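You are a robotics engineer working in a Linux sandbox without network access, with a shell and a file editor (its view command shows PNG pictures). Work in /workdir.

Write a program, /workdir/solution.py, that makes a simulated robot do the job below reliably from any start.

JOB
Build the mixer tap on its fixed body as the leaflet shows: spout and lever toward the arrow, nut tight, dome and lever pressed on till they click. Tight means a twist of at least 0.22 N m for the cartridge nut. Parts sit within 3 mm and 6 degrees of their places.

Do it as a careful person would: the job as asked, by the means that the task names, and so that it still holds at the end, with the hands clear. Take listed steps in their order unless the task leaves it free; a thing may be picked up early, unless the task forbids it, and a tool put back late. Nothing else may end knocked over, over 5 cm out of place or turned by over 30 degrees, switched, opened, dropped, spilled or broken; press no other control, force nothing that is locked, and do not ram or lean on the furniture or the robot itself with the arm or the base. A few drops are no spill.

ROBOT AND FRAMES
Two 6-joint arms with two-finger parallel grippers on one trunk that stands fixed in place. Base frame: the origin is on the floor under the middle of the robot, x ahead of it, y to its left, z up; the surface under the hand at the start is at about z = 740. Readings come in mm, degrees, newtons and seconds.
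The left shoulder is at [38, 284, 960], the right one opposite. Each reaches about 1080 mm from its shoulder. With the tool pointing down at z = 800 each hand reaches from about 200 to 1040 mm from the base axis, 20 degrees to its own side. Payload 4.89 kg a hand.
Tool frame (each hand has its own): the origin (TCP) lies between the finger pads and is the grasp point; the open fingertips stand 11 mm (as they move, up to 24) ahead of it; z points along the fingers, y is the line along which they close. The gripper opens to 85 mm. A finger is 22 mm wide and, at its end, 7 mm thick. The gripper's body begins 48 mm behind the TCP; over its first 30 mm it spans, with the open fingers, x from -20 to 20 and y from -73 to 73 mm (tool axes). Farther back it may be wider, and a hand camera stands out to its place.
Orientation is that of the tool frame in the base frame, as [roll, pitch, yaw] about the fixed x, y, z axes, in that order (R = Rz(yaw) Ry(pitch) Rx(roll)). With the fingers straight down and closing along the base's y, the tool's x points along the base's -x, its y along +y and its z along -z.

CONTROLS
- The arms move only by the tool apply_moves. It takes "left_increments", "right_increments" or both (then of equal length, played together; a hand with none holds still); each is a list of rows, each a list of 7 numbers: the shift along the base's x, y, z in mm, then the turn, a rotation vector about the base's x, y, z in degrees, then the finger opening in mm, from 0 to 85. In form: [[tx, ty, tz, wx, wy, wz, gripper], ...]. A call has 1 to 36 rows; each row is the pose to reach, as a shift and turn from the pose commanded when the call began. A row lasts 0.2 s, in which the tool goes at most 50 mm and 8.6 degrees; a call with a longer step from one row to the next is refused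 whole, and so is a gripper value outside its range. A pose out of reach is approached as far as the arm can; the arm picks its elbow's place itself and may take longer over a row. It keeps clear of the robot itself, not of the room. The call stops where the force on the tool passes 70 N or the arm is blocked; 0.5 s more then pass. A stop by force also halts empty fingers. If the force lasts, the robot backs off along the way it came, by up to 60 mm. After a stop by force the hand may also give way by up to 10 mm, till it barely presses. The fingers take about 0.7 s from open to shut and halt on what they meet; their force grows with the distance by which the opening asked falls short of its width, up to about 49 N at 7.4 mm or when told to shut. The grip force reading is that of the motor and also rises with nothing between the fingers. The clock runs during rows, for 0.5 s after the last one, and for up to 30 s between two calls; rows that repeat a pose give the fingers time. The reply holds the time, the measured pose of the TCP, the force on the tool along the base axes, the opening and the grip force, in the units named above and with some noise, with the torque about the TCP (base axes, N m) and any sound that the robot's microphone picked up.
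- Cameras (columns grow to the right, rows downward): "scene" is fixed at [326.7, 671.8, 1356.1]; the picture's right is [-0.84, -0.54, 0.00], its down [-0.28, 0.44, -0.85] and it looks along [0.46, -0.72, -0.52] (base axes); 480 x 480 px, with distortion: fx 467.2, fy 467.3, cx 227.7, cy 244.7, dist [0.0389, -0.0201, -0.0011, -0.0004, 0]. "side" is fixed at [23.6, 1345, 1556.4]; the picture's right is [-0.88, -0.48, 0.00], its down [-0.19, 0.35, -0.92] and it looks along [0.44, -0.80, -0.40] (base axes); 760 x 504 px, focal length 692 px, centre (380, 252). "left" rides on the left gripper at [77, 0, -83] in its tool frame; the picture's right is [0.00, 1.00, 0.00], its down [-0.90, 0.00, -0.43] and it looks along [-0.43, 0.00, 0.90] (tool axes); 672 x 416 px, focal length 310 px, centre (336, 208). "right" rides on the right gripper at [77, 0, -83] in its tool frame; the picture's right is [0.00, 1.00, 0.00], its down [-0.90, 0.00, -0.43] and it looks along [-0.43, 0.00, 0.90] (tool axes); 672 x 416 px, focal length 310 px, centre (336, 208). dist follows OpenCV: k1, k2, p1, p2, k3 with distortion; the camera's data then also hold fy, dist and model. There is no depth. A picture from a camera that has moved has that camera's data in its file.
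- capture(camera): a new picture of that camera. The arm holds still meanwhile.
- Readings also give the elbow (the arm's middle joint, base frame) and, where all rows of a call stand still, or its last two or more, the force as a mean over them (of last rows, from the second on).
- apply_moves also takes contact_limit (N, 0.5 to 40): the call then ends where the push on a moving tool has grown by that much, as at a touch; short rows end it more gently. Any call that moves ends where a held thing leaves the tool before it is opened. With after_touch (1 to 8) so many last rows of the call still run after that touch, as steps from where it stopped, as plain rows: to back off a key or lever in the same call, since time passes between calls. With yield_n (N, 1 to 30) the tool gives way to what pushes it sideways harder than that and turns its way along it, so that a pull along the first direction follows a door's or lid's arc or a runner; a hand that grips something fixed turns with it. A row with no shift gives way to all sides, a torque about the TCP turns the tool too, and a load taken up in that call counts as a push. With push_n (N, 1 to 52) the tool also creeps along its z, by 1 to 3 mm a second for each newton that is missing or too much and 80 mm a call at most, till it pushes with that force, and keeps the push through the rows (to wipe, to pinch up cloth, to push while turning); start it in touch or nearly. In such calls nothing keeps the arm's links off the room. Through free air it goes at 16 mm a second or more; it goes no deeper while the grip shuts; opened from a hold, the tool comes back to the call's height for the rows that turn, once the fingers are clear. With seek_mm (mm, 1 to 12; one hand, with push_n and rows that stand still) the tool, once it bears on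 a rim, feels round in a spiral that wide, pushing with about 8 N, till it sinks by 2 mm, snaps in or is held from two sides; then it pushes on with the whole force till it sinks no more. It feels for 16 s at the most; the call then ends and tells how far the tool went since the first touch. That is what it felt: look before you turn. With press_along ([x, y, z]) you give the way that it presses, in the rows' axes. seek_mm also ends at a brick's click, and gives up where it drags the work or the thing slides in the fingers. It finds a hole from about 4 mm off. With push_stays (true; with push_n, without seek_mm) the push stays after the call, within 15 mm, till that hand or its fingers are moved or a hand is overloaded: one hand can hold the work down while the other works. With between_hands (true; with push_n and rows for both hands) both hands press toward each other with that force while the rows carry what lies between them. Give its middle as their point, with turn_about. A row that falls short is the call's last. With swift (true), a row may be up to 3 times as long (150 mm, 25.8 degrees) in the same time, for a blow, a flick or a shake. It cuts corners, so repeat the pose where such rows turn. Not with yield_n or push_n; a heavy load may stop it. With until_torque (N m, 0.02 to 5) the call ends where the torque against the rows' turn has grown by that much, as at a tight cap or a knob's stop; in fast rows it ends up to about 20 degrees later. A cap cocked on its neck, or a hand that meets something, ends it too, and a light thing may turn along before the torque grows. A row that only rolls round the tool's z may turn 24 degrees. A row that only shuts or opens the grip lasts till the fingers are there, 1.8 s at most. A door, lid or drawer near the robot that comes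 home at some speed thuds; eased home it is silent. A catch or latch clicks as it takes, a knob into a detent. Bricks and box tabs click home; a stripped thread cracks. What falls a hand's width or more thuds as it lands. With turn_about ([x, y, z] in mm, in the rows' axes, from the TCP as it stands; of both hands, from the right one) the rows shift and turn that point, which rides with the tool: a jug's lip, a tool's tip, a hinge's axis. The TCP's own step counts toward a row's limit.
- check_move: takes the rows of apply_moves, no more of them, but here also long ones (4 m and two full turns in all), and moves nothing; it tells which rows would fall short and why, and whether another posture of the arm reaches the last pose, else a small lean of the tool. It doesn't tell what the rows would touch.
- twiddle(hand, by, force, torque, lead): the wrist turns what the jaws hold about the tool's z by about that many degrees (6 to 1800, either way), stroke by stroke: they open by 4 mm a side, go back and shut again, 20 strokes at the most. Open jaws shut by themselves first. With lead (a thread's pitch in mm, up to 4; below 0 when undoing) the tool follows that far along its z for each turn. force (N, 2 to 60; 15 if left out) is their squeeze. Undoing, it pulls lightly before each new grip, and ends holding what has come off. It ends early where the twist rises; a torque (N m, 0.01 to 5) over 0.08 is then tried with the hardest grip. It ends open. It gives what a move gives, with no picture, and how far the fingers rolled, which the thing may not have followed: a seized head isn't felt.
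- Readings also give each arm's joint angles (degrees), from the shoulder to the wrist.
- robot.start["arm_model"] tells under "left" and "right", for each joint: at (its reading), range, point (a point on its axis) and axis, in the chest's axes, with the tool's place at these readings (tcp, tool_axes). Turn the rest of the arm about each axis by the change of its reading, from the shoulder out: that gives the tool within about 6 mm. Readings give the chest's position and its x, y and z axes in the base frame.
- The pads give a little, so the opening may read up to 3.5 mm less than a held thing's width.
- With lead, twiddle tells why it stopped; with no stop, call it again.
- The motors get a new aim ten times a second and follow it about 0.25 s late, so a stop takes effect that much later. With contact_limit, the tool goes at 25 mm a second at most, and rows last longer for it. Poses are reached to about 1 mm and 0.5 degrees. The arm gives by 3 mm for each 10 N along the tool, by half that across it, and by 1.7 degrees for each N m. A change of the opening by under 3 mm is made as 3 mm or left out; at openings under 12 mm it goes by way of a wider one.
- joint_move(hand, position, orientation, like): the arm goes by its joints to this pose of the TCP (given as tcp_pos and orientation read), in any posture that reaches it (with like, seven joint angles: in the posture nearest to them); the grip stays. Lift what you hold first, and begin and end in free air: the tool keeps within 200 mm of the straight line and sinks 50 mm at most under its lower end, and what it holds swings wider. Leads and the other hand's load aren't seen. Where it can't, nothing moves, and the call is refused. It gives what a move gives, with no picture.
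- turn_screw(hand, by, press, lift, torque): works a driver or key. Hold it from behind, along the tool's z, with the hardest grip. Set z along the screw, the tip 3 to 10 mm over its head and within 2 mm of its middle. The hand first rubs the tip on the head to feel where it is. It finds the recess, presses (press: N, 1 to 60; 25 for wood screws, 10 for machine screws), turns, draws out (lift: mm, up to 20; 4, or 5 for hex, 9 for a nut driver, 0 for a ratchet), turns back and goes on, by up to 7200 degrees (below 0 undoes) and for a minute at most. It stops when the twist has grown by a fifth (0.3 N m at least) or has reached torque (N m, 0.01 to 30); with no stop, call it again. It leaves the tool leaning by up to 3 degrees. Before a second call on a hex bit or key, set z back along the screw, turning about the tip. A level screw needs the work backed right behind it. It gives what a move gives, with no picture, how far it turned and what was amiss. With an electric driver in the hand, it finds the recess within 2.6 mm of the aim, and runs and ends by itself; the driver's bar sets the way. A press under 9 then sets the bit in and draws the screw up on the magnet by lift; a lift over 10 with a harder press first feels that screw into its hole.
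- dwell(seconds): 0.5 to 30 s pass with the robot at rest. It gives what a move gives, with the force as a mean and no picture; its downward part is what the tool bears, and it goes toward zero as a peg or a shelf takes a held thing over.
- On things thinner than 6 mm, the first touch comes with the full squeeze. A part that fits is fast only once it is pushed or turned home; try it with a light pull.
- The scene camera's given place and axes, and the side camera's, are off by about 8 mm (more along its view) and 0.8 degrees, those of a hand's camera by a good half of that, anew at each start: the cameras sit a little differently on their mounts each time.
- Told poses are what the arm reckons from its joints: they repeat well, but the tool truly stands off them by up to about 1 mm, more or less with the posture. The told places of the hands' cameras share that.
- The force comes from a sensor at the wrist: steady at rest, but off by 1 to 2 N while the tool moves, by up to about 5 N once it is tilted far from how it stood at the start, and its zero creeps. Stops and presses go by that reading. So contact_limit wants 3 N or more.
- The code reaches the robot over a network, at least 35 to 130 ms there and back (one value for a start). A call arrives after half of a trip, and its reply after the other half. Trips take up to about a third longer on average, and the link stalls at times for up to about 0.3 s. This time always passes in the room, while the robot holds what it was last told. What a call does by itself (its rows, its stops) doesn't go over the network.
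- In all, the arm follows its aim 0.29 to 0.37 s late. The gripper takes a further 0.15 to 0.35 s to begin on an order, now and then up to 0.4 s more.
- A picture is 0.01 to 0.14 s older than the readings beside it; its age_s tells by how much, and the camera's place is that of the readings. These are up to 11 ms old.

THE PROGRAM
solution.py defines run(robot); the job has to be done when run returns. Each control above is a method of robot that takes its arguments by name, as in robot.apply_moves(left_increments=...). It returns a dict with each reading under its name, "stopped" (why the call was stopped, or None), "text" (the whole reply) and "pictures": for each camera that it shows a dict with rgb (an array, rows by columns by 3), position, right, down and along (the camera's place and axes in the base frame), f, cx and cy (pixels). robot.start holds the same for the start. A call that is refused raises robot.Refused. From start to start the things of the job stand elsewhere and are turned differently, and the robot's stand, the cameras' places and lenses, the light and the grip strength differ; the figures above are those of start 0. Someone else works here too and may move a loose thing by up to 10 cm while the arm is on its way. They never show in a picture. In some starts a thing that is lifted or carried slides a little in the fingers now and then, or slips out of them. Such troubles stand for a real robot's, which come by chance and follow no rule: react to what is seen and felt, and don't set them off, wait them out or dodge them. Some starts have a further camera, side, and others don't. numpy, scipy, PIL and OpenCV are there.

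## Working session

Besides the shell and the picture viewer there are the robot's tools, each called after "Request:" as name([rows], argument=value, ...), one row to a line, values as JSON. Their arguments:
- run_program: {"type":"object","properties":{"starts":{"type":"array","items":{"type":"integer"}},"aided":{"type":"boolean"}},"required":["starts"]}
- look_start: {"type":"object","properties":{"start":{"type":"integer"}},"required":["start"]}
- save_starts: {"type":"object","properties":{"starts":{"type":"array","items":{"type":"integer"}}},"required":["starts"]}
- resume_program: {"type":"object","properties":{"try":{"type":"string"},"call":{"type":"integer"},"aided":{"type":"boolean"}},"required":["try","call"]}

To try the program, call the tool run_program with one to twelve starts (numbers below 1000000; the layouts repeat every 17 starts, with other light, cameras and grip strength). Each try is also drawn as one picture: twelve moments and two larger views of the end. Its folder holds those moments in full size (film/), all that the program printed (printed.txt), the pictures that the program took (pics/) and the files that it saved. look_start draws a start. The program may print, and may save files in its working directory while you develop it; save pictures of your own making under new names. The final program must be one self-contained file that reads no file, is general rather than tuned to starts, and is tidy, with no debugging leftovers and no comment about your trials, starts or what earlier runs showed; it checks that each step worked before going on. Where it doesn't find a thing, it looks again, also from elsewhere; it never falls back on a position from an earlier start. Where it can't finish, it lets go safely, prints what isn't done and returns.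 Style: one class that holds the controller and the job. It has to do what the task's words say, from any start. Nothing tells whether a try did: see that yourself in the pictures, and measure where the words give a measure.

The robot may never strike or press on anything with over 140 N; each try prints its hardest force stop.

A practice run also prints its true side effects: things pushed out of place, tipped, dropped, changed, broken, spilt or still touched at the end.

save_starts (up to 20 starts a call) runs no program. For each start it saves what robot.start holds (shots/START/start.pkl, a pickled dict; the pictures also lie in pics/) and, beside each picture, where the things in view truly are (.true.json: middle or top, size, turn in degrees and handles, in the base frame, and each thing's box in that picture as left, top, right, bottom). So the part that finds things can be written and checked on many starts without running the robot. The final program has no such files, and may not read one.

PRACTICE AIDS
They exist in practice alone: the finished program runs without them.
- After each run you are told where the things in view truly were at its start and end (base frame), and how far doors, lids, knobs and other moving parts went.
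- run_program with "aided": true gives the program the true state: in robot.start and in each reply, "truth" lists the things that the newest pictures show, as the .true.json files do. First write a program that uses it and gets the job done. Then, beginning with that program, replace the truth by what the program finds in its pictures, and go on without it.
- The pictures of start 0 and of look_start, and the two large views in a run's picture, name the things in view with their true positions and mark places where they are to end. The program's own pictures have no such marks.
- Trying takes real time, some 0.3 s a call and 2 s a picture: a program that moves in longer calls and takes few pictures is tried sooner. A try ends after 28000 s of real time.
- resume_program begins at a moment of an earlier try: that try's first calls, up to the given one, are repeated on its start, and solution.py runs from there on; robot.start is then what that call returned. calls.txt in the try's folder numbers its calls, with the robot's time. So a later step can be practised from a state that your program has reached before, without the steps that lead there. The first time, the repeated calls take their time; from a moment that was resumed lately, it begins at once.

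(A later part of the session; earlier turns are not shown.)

View /tmp/m_left.png

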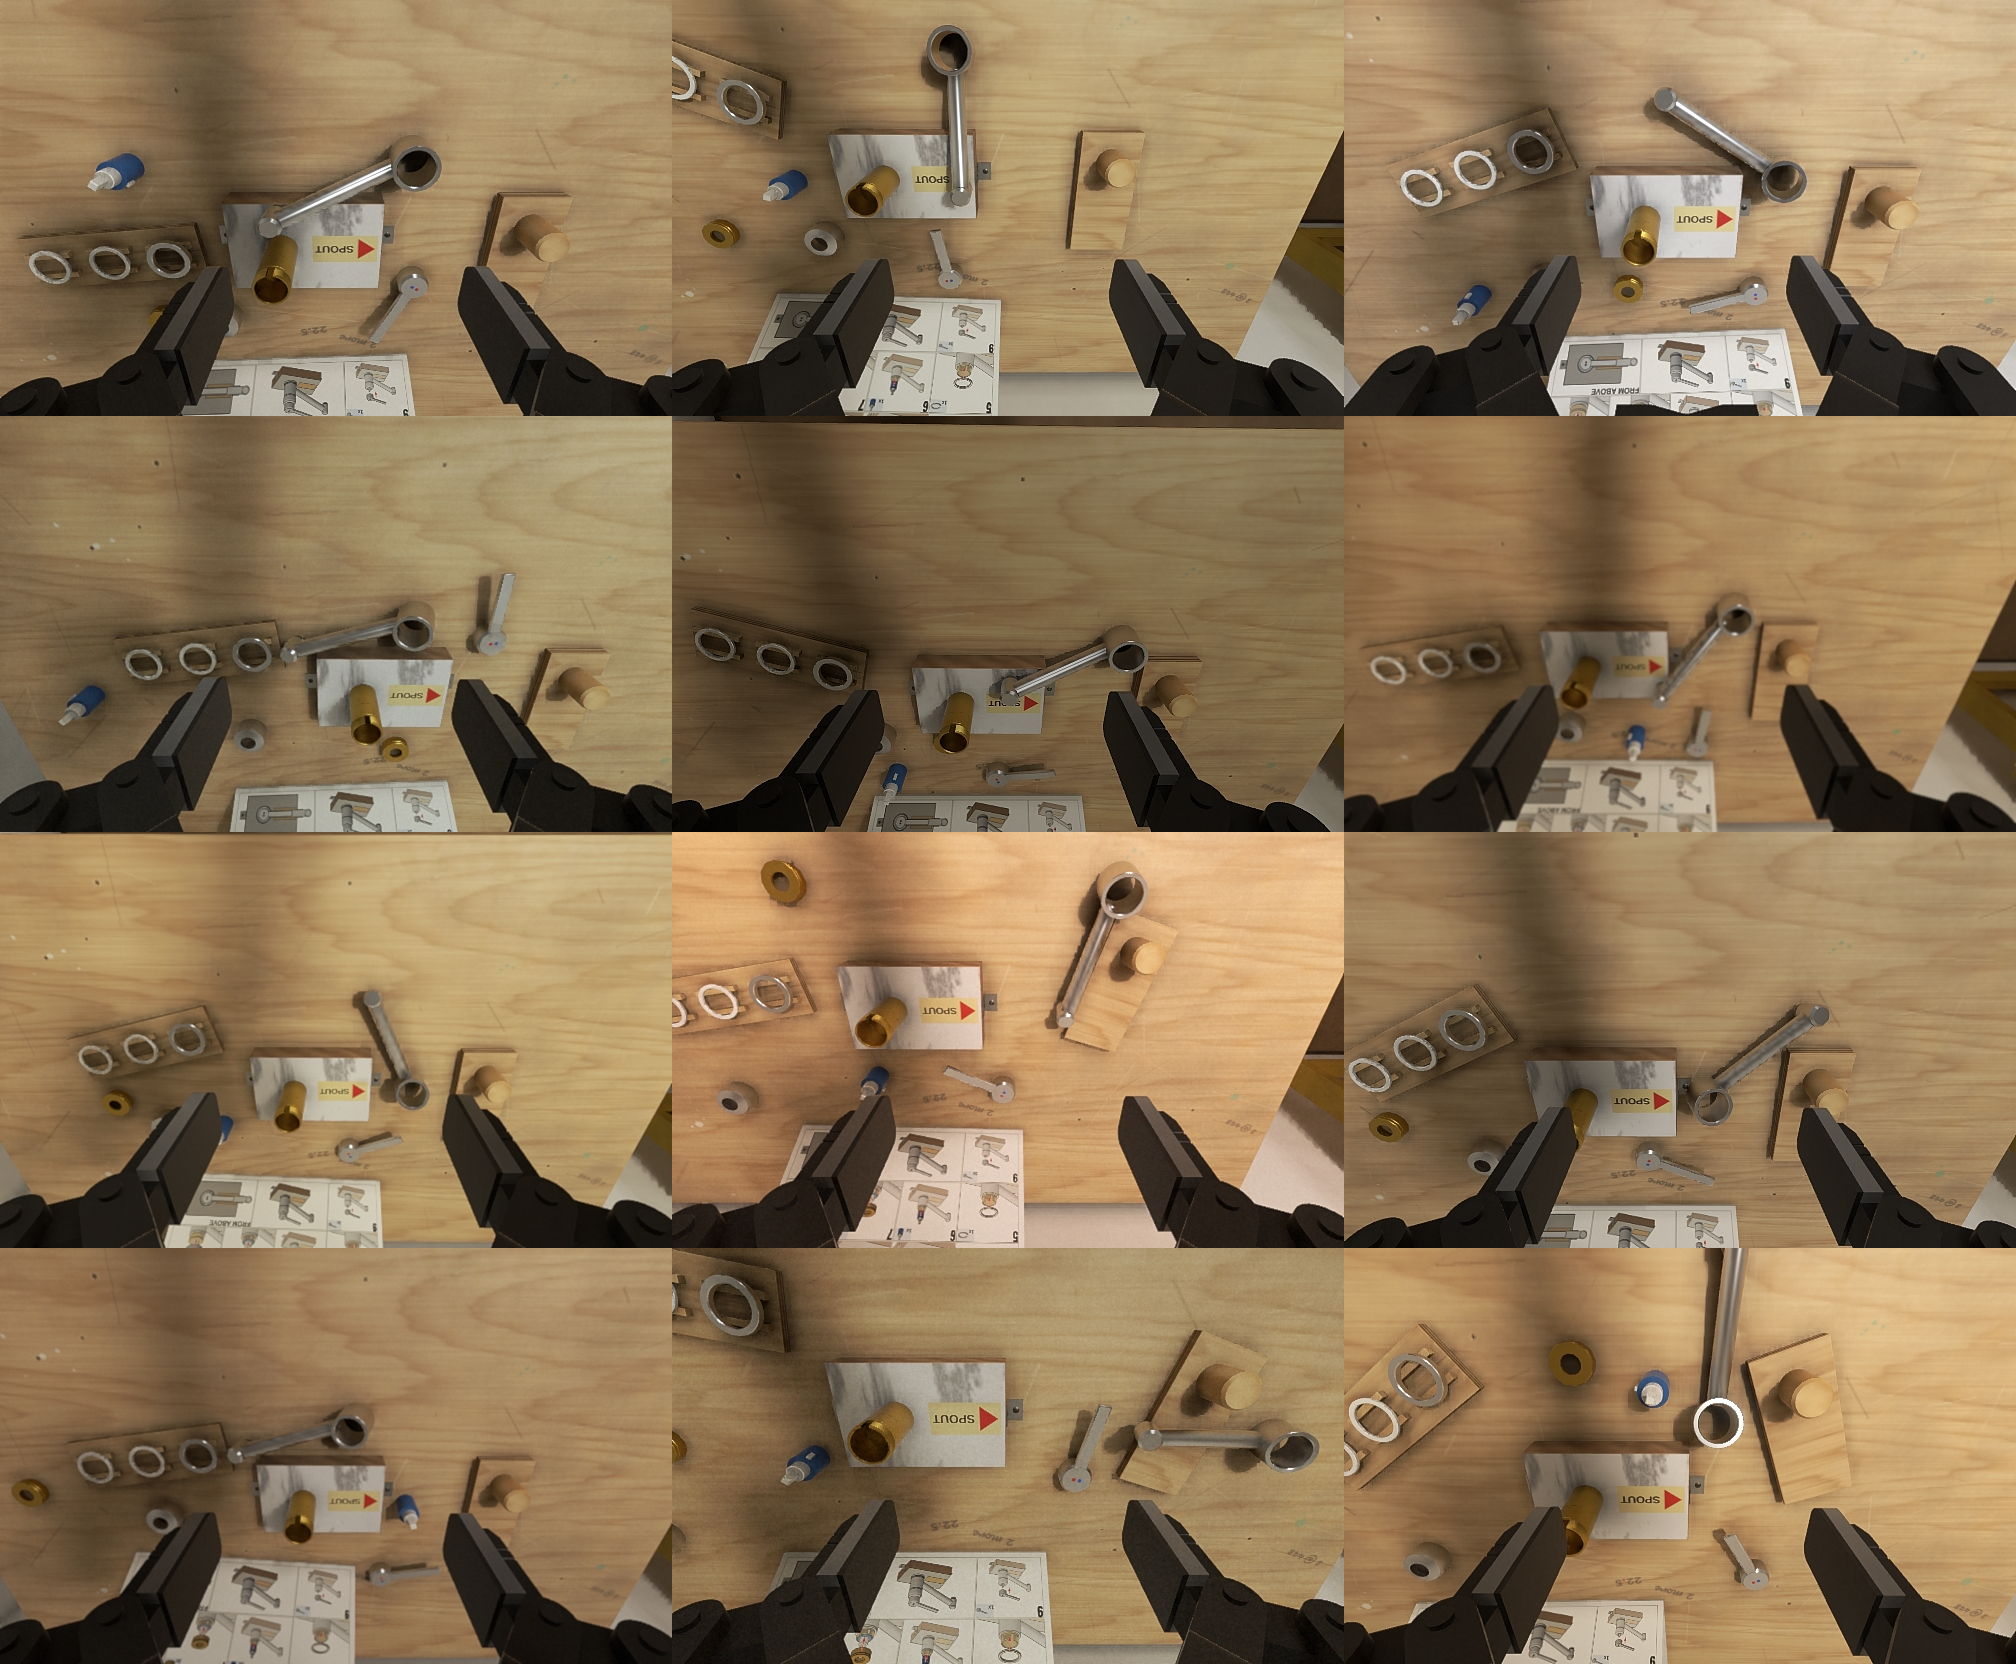

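```bash
cd /workdir && python3 -c "
import cv2,numpy as np
ims=[cv2.imread(f'shots/{s}/pics/000_left.png') for s in (12,13,14,15,16,2)]
rows=[np.hstack(ims[i*3:(i+1)*3]) for i in range(2)]
cv2.imwrite(f'/tmp/m_left.png',np.vstack(rows))
ims=[cv2.resize(cv2.imread(f'shots/{s}/pics/000_side.png')[160:460,130:530],None,fx=1.6,fy=1.6,interpolation=cv2.INTER_CUBIC) for s in (0,1,2,7,10,12,13,14,16)]
rows=[np.hstack(ims[i*3:(i+1)*3]) for i in range(3)]
cv2.imwrite(f'/tmp/m_side.png',np.vstack(rows))
"
```

```text
(no output)
```

View /tmp/m_left.png

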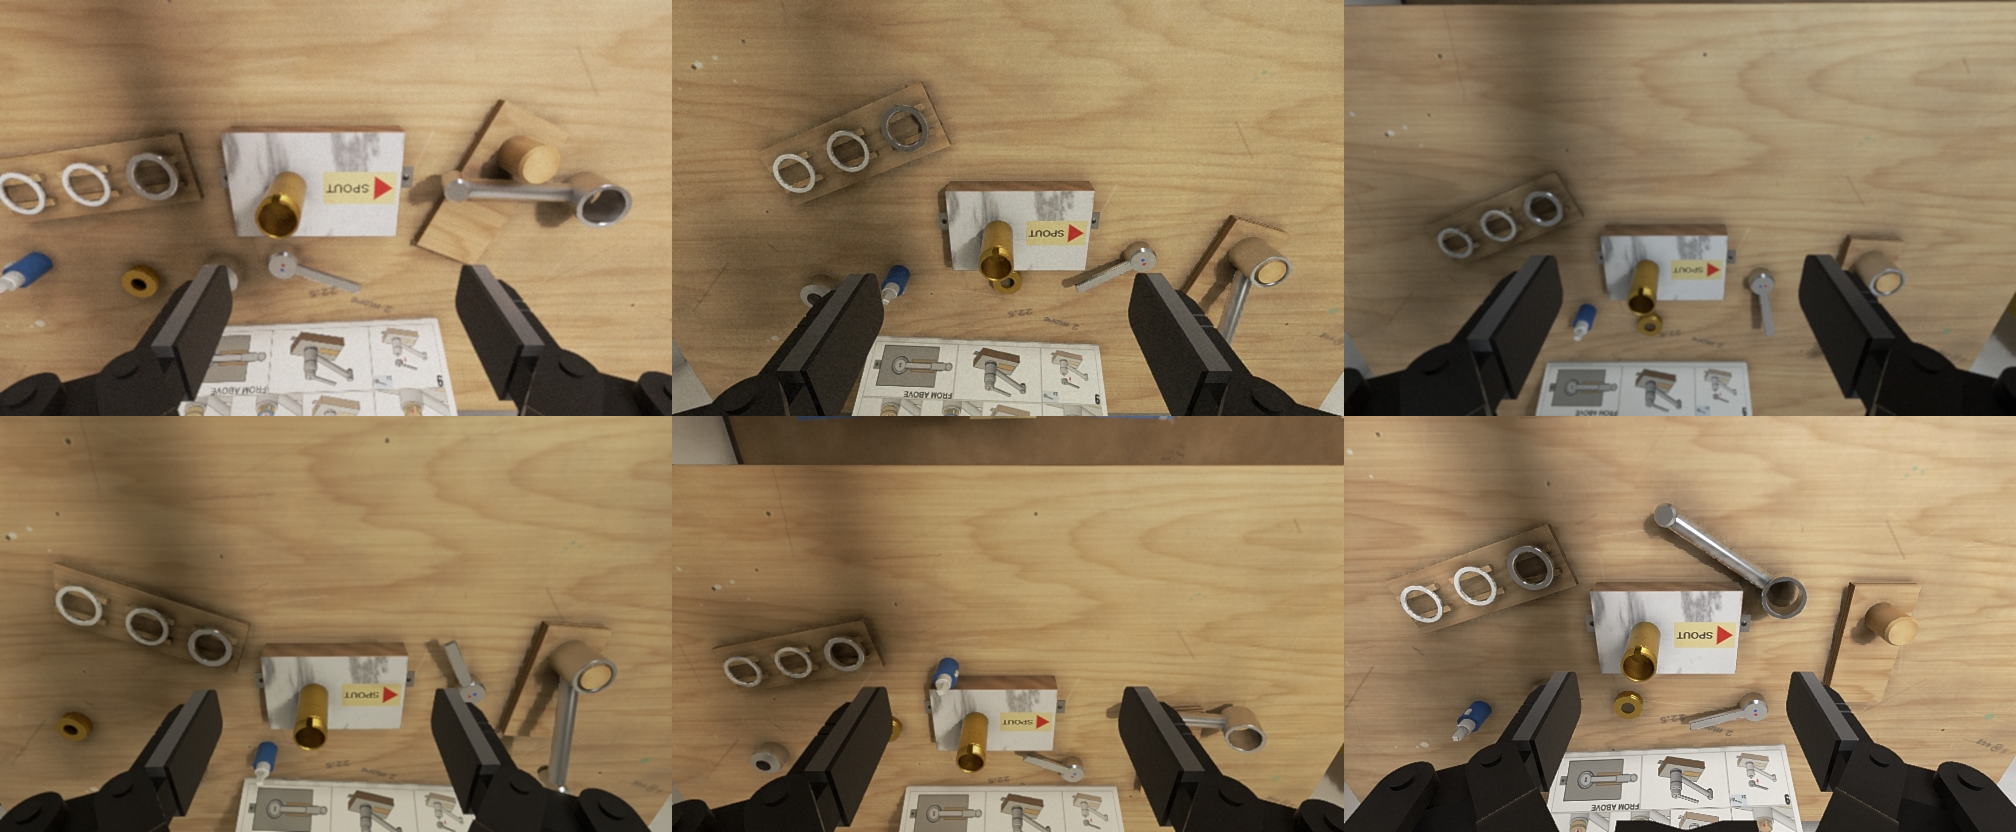

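View /tmp/m_side.png

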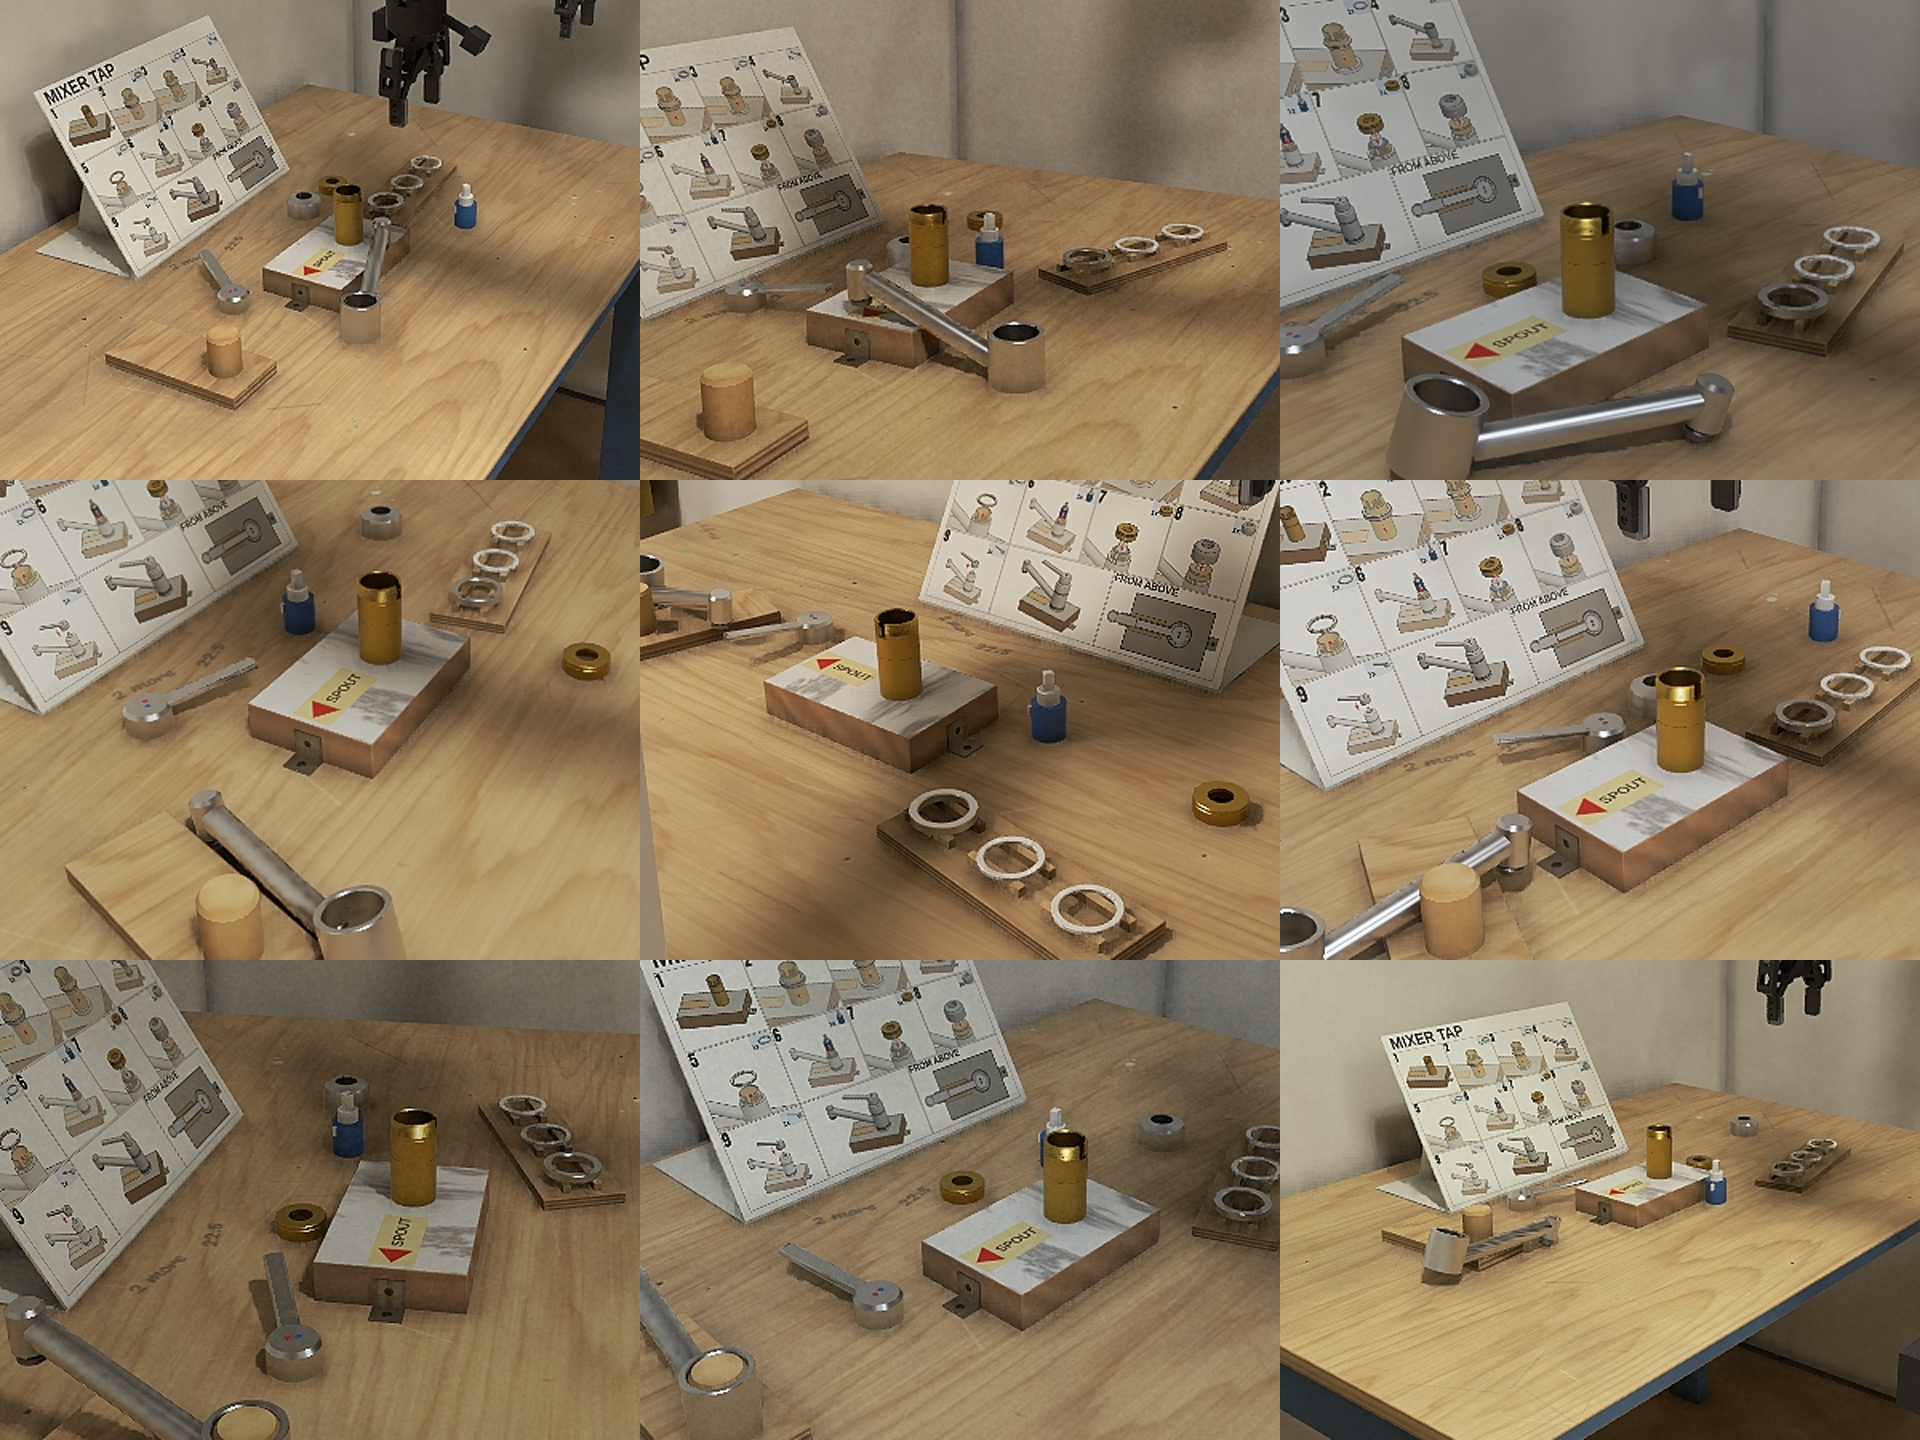

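```bash
cd /workdir && mkdir -p dev && cat > dev/base.py <<'E'
import numpy as np, cv2, pickle
from scipy.spatial.transform import Rotation as Rot

def rpy(o): return Rot.from_euler('xyz', o, degrees=True).as_matrix()
def rz(a): return Rot.from_euler('z', a, degrees=True).as_matrix()
def ry(a): return Rot.from_euler('y', a, degrees=True).as_matrix()
def rx(a): return Rot.from_euler('x', a, degrees=True).as_matrix()
DOWN = np.diag([-1., 1., -1.])
CAM = np.array([77., 0, -83.])
ALONG = np.array([-0.4311, 0, 0.9023])

class B:
    def __init__(s, robot):
        s.r = robot; s.last = robot.start; s.grip = {'left': 85., 'right': 85.}; s.n = 0
    def pose(s, h):
        return np.array(s.last[h + '_tcp_pos'], float), rpy(s.last[h + '_orientation'])
    def go(s, h, p, R=None, grip=None, step=45., turn=8., hold=1, **kw):
        p0, R0 = s.pose(h)
        if R is None: R = R0
        if grip is not None: s.grip[h] = grip
        d = np.array(p, float) - p0
        w = Rot.from_matrix(R @ R0.T).as_rotvec(degrees=True)
        n = max(1, int(np.ceil(max(np.linalg.norm(d) / step, np.linalg.norm(w) / turn))))
        n = min(n, 36 - hold)
        rows = [[*(d * k / n), *(w * k / n), s.grip[h]] for k in range(1, n + 1)]
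        rows += [rows[-1]] * hold
        s.last = s.r.apply_moves(**{h + '_increments': [[float(v) for v in r] for r in rows]}, **kw)
        return s.last
    def cam_go(s, h, campos, R):
        return s.go(h, np.array(campos) - R @ CAM, R)
    def snap(s, c):
        rep = s.r.capture(camera=c)
        return rep
E
cat dev/base.py > solution.py; cat >> solution.py <<'E'

def run(robot):
    b = B(robot)
    r = b.go('right', [450, -450, 1100])
    print(r['text']); print(list(r.keys()), list(r['pictures'].keys()))
    R = ry(-50) @ DOWN
    for y, z in ((250, 1060), (50, 1060), (50, 980), (250, 980), (150, 980)):
        r = b.cam_go('left', [850, y, z], R)
        print(r['stopped'], r['left_tcp_pos'], r['left_orientation'], list(r['pictures'].keys()))
        r = b.snap('left')
    print(r['text']); print(list(r.keys()))
E
```

```text
(no output)
```

Request:
run_program(starts=[0], aided=true)

```text
start 0: the program ran to its end; ended at 12 s after 11 calls; force stops 0; side effects: none; picture: runs/002_start0/film.png
truly, at the start (base frame, mm): base ring middle [801.0, -38.0, 765.0], turned -85.0 degrees; slip ring middle [808.0, -123.0, 763.0], turned -85.0 degrees; slip ring middle [815.0, -208.0, 763.0], turned -85.0 degrees; swivel spout middle [689.0, 205.0, 782.0], turned 110.0 degrees; tap cartridge middle [676.0, -70.0, 775.0], turned 139.0 degrees; cartridge nut middle [927.0, -81.0, 748.0], turned 172.0 degrees; dome cover middle [923.0, 13.0, 754.0], turned -92.0 degrees; tap lever middle [888.0, 281.0, 759.0], turned 149.0 degrees; ring rest middle [808.0, -123.0, 750.0], turned -85.0 degrees; spout peg middle [810.0, 450.0, 775.0], turned -90.0 degrees
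truly, at the end (base frame, mm): base ring middle [801.0, -38.0, 765.0], turned -85.0 degrees; slip ring middle [808.0, -123.0, 763.0], turned -85.0 degrees; slip ring middle [815.0, -208.0, 763.0], turned -85.0 degrees; swivel spout middle [689.0, 205.0, 782.0], turned 110.0 degrees; tap cartridge middle [676.0, -70.0, 775.0], turned 139.0 degrees; cartridge nut middle [927.0, -81.0, 748.0], turned 172.0 degrees; dome cover middle [923.0, 13.0, 754.0], turned -92.0 degrees; tap lever middle [888.0, 281.0, 759.0], turned 149.0 degrees; mixer tap leaflet middle [1119.0, 108.0, 873.0], turned -88.0 degrees; ring rest middle [808.0, -123.0, 750.0], turned -85.0 degrees; spout peg middle [810.0, 450.0, 775.0], turned -90.0 degrees
time_s: 2.1
left_tcp_pos: [628.7, 191.4, 1040.6]
left_orientation: [180.0, 0.0, 179.9]
left_force: [0.6, 0.0, -0.5]
left_wrist_torque: [0.01, 0.07, 0.01]
left_gripper_width: 85.1
left_grasp_force: 0.2
left_joint angles: [9.3, 15.8, 0.0, 86.9, 102.8, 90.0, 9.2]
left_elbow: [172.9, 394.1, 1368.9]
right_tcp_pos: [450.1, -449.4, 1100.2]
right_orientation: [-179.9, 0.0, -180.0]
right_force: [0.5, 1.1, -0.2]
right_wrist_torque: [-0.16, 0.06, 0.01]
right_gripper_width: 85.1
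right_grasp_force: 0.1
right_joint angles: [-24.2, -16.9, 0.0, 110.5, 93.7, 90.1, -24.2]
right_elbow: [-49.9, -363.0, 1367.2]
right joints allow a turn about the tool's z of: [200.0, -150.0]
chest position: [0.1, -0.0, 959.9]
chest axes: [[1.0, -0.0001, 0.0], [0.0001, 1.0, 0.0], [0.0, 0.0, 1.0]]
['stopped', 'text', 'time_s', 'left_tcp_pos', 'left_orientation', 'left_force', 'left_wrist_torque', 'left_gripper_width', 'left_grasp_force', 'left_joint angles', 'left_elbow', 'right_tcp_pos', 'right_orientation', 'right_force', 'right_wrist_torque', 'right_gripper_width', 'right_grasp_force', 'right_joint angles', 'right_elbow', "right joints allow a turn about the tool's z of", 'chest position', 'chest axes', 'truth', 'pictures'] []
None [962.6, 250.6, 1065.3] [-179.7, 49.9, -179.7] []
None [963.5, 49.6, 1065.7] [179.9, 50.2, 180.0] []
None [963.0, 50.0, 985.7] [179.9, 50.1, 180.0] []
None [963.3, 250.3, 985.9] [179.9, 50.1, 180.0] []
None [962.6, 149.8, 985.2] [-179.6, 49.6, -179.8] []
taken
['stopped', 'text', 'taken', 'truth', 'pictures']
```

```bash
cd /workdir && ls -R runs/002_start0 | head -60; cat runs/002_start0/calls.txt | head -20
```

```text
runs/002_start0:
calls.txt
film
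film.png
pics
printed.txt
solution.py

runs/002_start0/film:
00_0s.png
01_0s.png
02_0s.png
03_7s.png
04_7s.png
05_7s.png
06_7s.png
07_7s.png
08_7s.png
09_12s.png
10_12s.png
11_12s.png

runs/002_start0/pics:
000_left.json
000_left.png
000_right.json
000_right.png
000_scene.json
000_scene.png
000_side.json
000_side.png
003_left.json
003_left.png
006_left.json
006_left.png
008_left.json
008_left.png
010_left.json
010_left.png
012_left.json
012_left.png
1 2.1 s apply_moves
2 4.6 s apply_moves
3 4.7 s capture
4 6.6 s apply_moves
5 6.7 s capture
6 8.0 s apply_moves
7 8.0 s capture
8 9.9 s apply_moves
9 10.0 s capture
10 11.5 s apply_moves
11 11.6 s capture
```

```bash
cd /workdir/runs/002_start0/pics && python3 -c "
import cv2,numpy as np
ims=[cv2.resize(cv2.imread(f'{s}_left.png')[::-1,::-1],None,fx=1.5,fy=1.5,interpolation=cv2.INTER_CUBIC) for s in ('003','006','008','012')]
cv2.imwrite('/tmp/a.png',np.vstack([np.hstack(ims[:2]),np.hstack(ims[2:])]))
"
```

```text
(no output)
```

View /tmp/a.png

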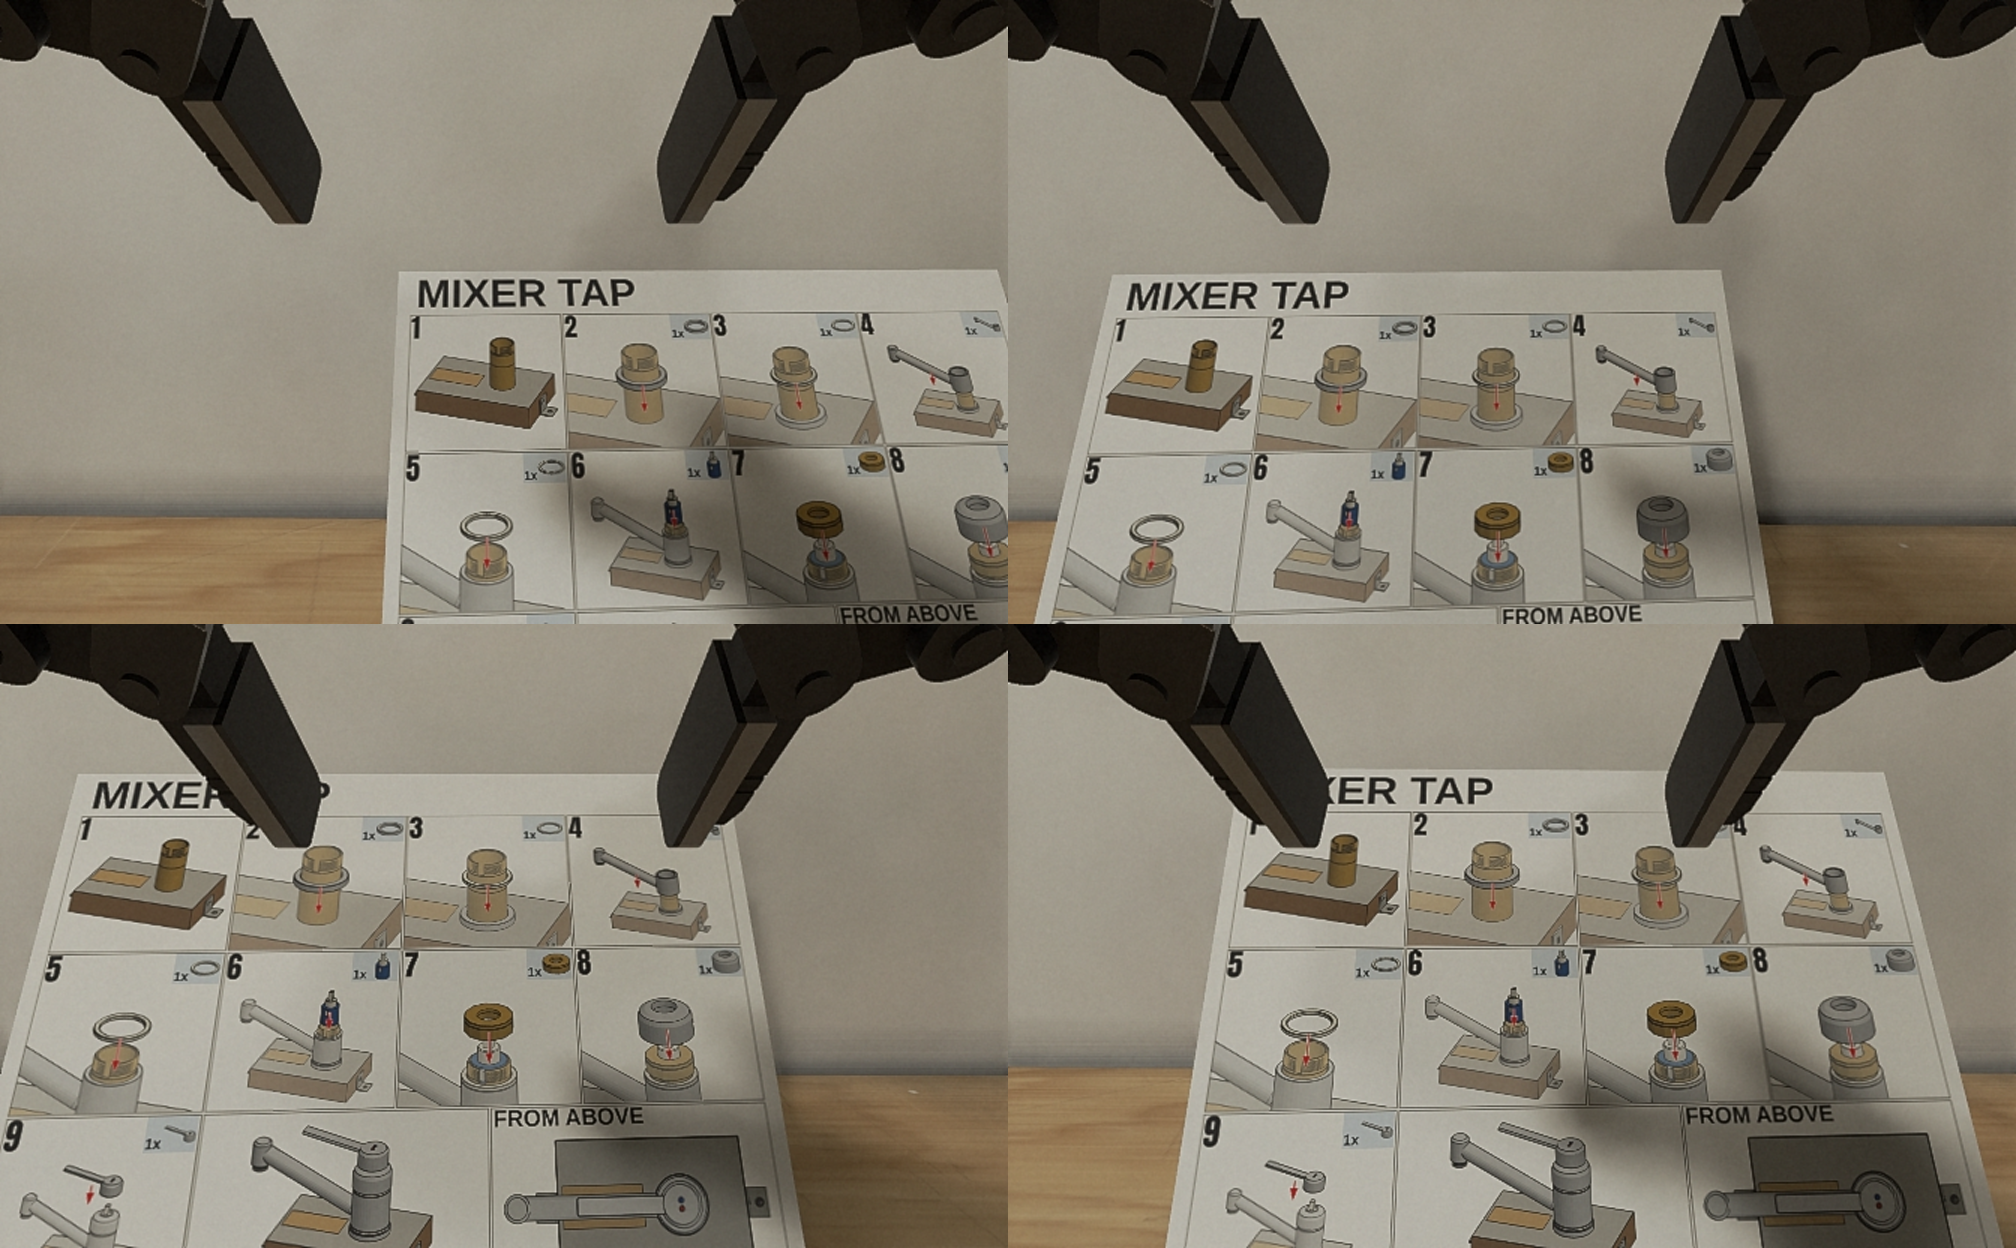

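```bash
cd /workdir && cat dev/base.py > solution.py; cat >> solution.py <<'E'

def run(robot):
    b = B(robot)
    r = b.go('right', [450, -450, 1100])
    out = {}
    def view(name, tgt, yaw, tilt, dist, h='left'):
        R = rz(yaw) @ ry(-tilt) @ DOWN
        al = R @ ALONG
        cam = np.array(tgt) - al * dist
        p = cam - R @ CAM
        p0, _ = b.pose(h)
        b.go(h, [p0[0], p0[1], max(p0[2], 930)])
        b.go(h, [p[0], p[1], max(p[2], 930)], R)
        r = b.go(h, p, R)
        print(name, r['stopped'], r[h + '_tcp_pos'], r[h + '_orientation'])
        pic = b.snap(h)['pictures'][h]
        out[name] = pic
    body = np.array([787, 115, 850.])
    view('body0', body, 0, 0, 160)
    view('body1', body, 0, -25.5, 150)
    view('body2', body - [0, 0, 30], 0, 40, 170)
    view('body3', body, -80, 0, 160)
    c = np.array([676, -70, 790.])
    view('cart0', c, 0, -25.5, 170)
    view('cart1', c, 0, 25, 160)
    view('cart2', c, -80, 25, 160)
    view('cart3', c, 60, 25, 160)
    c = np.array([927, -81, 756.])
    view('nut0', c, -30, -25.5, 150)
    view('nut1', c, -30, 0, 150)
    c = np.array([923, 13, 768.])
    view('dome0', c, -30, -25.5, 150)
    view('dome1', c, -30, 0, 150)
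    c = np.array([888, 281, 768.])
    view('lev0', c, 0, -25.5, 170)
    view('lev1', c, 30, 15, 170)
    c = np.array([689, 205, 790.])
    view('sp0', c, 0, -25.5, 220)
    view('sp1', c, 20, 40, 220)
    c = np.array([801, -38, 769.])
    view('ring0', c, 0, -25.5, 150)
    view('ring1', c - [0, 45, 0], 0, 20, 170)
    pickle.dump(out, open('views.pkl', 'wb'))
E
```

```text
(no output)
```

Request:
run_program(starts=[0])

```text
start 0: the program ran to its end; ended at 85 s after 73 calls; force stops 0; side effects: none; picture: runs/003_start0/film.png
truly, at the start (base frame, mm): base ring middle [801.0, -38.0, 765.0], turned -85.0 degrees; slip ring middle [808.0, -123.0, 763.0], turned -85.0 degrees; slip ring middle [815.0, -208.0, 763.0], turned -85.0 degrees; swivel spout middle [689.0, 205.0, 782.0], turned 110.0 degrees; tap cartridge middle [676.0, -70.0, 775.0], turned 139.0 degrees; cartridge nut middle [927.0, -81.0, 748.0], turned 172.0 degrees; dome cover middle [923.0, 13.0, 754.0], turned -92.0 degrees; tap lever middle [888.0, 281.0, 759.0], turned 149.0 degrees; ring rest middle [808.0, -123.0, 750.0], turned -85.0 degrees; spout peg middle [810.0, 450.0, 775.0], turned -90.0 degrees
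truly, at the end (base frame, mm): base ring middle [801.0, -38.0, 765.0], turned -85.0 degrees; slip ring middle [808.0, -123.0, 763.0], turned -85.0 degrees; slip ring middle [815.0, -208.0, 763.0], turned -85.0 degrees; swivel spout middle [689.0, 205.0, 782.0], turned 110.0 degrees; tap cartridge middle [676.0, -70.0, 775.0], turned 139.0 degrees; cartridge nut middle [927.0, -81.0, 748.0], turned 172.0 degrees; dome cover middle [923.0, 13.0, 754.0], turned -92.0 degrees; tap lever middle [888.0, 281.0, 759.0], turned 149.0 degrees; ring rest middle [808.0, -123.0, 750.0], turned -85.0 degrees; mixer tap leaflet middle [1119.0, 108.0, 873.0], turned -88.0 degrees
body0 None [794.9, 115.0, 911.9] [180.0, 0.0, 179.9]
body1 None [813.8, 115.6, 925.9] [-180.0, -19.5, -179.9]
body2 None [744.6, 115.0, 875.9] [-179.8, 40.1, -179.8]
body3 None [788.4, 106.7, 911.4] [179.8, 0.0, 100.0]
cart0 None [709.3, -70.4, 851.3] [179.6, -25.8, -179.8]
cart1 None [657.7, -70.1, 849.2] [179.8, 24.8, 180.0]
cart2 None [672.8, -51.7, 848.8] [-179.9, 25.1, 100.0]
cart3 None [667.2, -86.4, 848.8] [180.0, 25.0, -120.3]
nut0 None [773.3, -88.9, 928.2] [170.5, 7.0, -154.5]
nut1 None [782.8, -87.1, 923.0] [171.3, 6.3, -158.3]
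dome0 None [784.4, -84.0, 926.6] [171.4, 5.8, -159.3]
dome1 None [825.3, -55.7, 903.5] [173.6, 3.7, -174.2]
lev0 None [857.8, 75.6, 905.3] [176.1, -6.4, -176.0]
lev1 None [875.6, 274.0, 837.1] [179.9, 15.1, -150.0]
sp0 None [722.4, 205.0, 901.9] [-180.0, -25.7, -179.9]
sp1 None [606.5, 174.7, 866.7] [-180.0, 40.2, -159.9]
ring0 None [791.9, 1.5, 925.2] [178.8, -13.5, -176.2]
ring1 None [780.7, -83.0, 835.8] [-179.9, 20.1, -180.0]
```

```bash
cd /workdir && cat > dev/mont.py <<'E'
import cv2,numpy as np
def mont(ims,n,path,scale=1.0,labels=None):
    ims=[cv2.resize(i,None,fx=scale,fy=scale,interpolation=cv2.INTER_CUBIC) if scale!=1 else i.copy() for i in ims]
    H=max(i.shape[0] for i in ims);W=max(i.shape[1] for i in ims)
    ims=[cv2.copyMakeBorder(i,0,H-i.shape[0],0,W-i.shape[1],cv2.BORDER_CONSTANT) for i in ims]
    if labels:
        for i,l in zip(ims,labels): cv2.putText(i,str(l),(4,16),0,0.55,(0,255,255),1,cv2.LINE_AA)
    while len(ims)%n: ims.append(np.zeros_like(ims[0]))
    cv2.imwrite(path,np.vstack([np.hstack(ims[i:i+n]) for i in range(0,len(ims),n)]))
E
python3 -c "
import pickle,sys; sys.path.insert(0,'dev')
from mont import *
v=pickle.load(open('runs/003_start0/views.pkl','rb'))
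ks=['body0','body1','body2','body3','cart0','cart1','cart2','cart3']
mont([v[k]['rgb'][110:310,236:436,::-1] for k in ks],4,'/tmp/a.png',2.5,ks)
ks=['lev1','sp0','sp1','ring1']
mont([v[k]['rgb'][:,:,::-1] for k in ks],2,'/tmp/b.png',1.5,ks)
"
```

```text
(no output)
```

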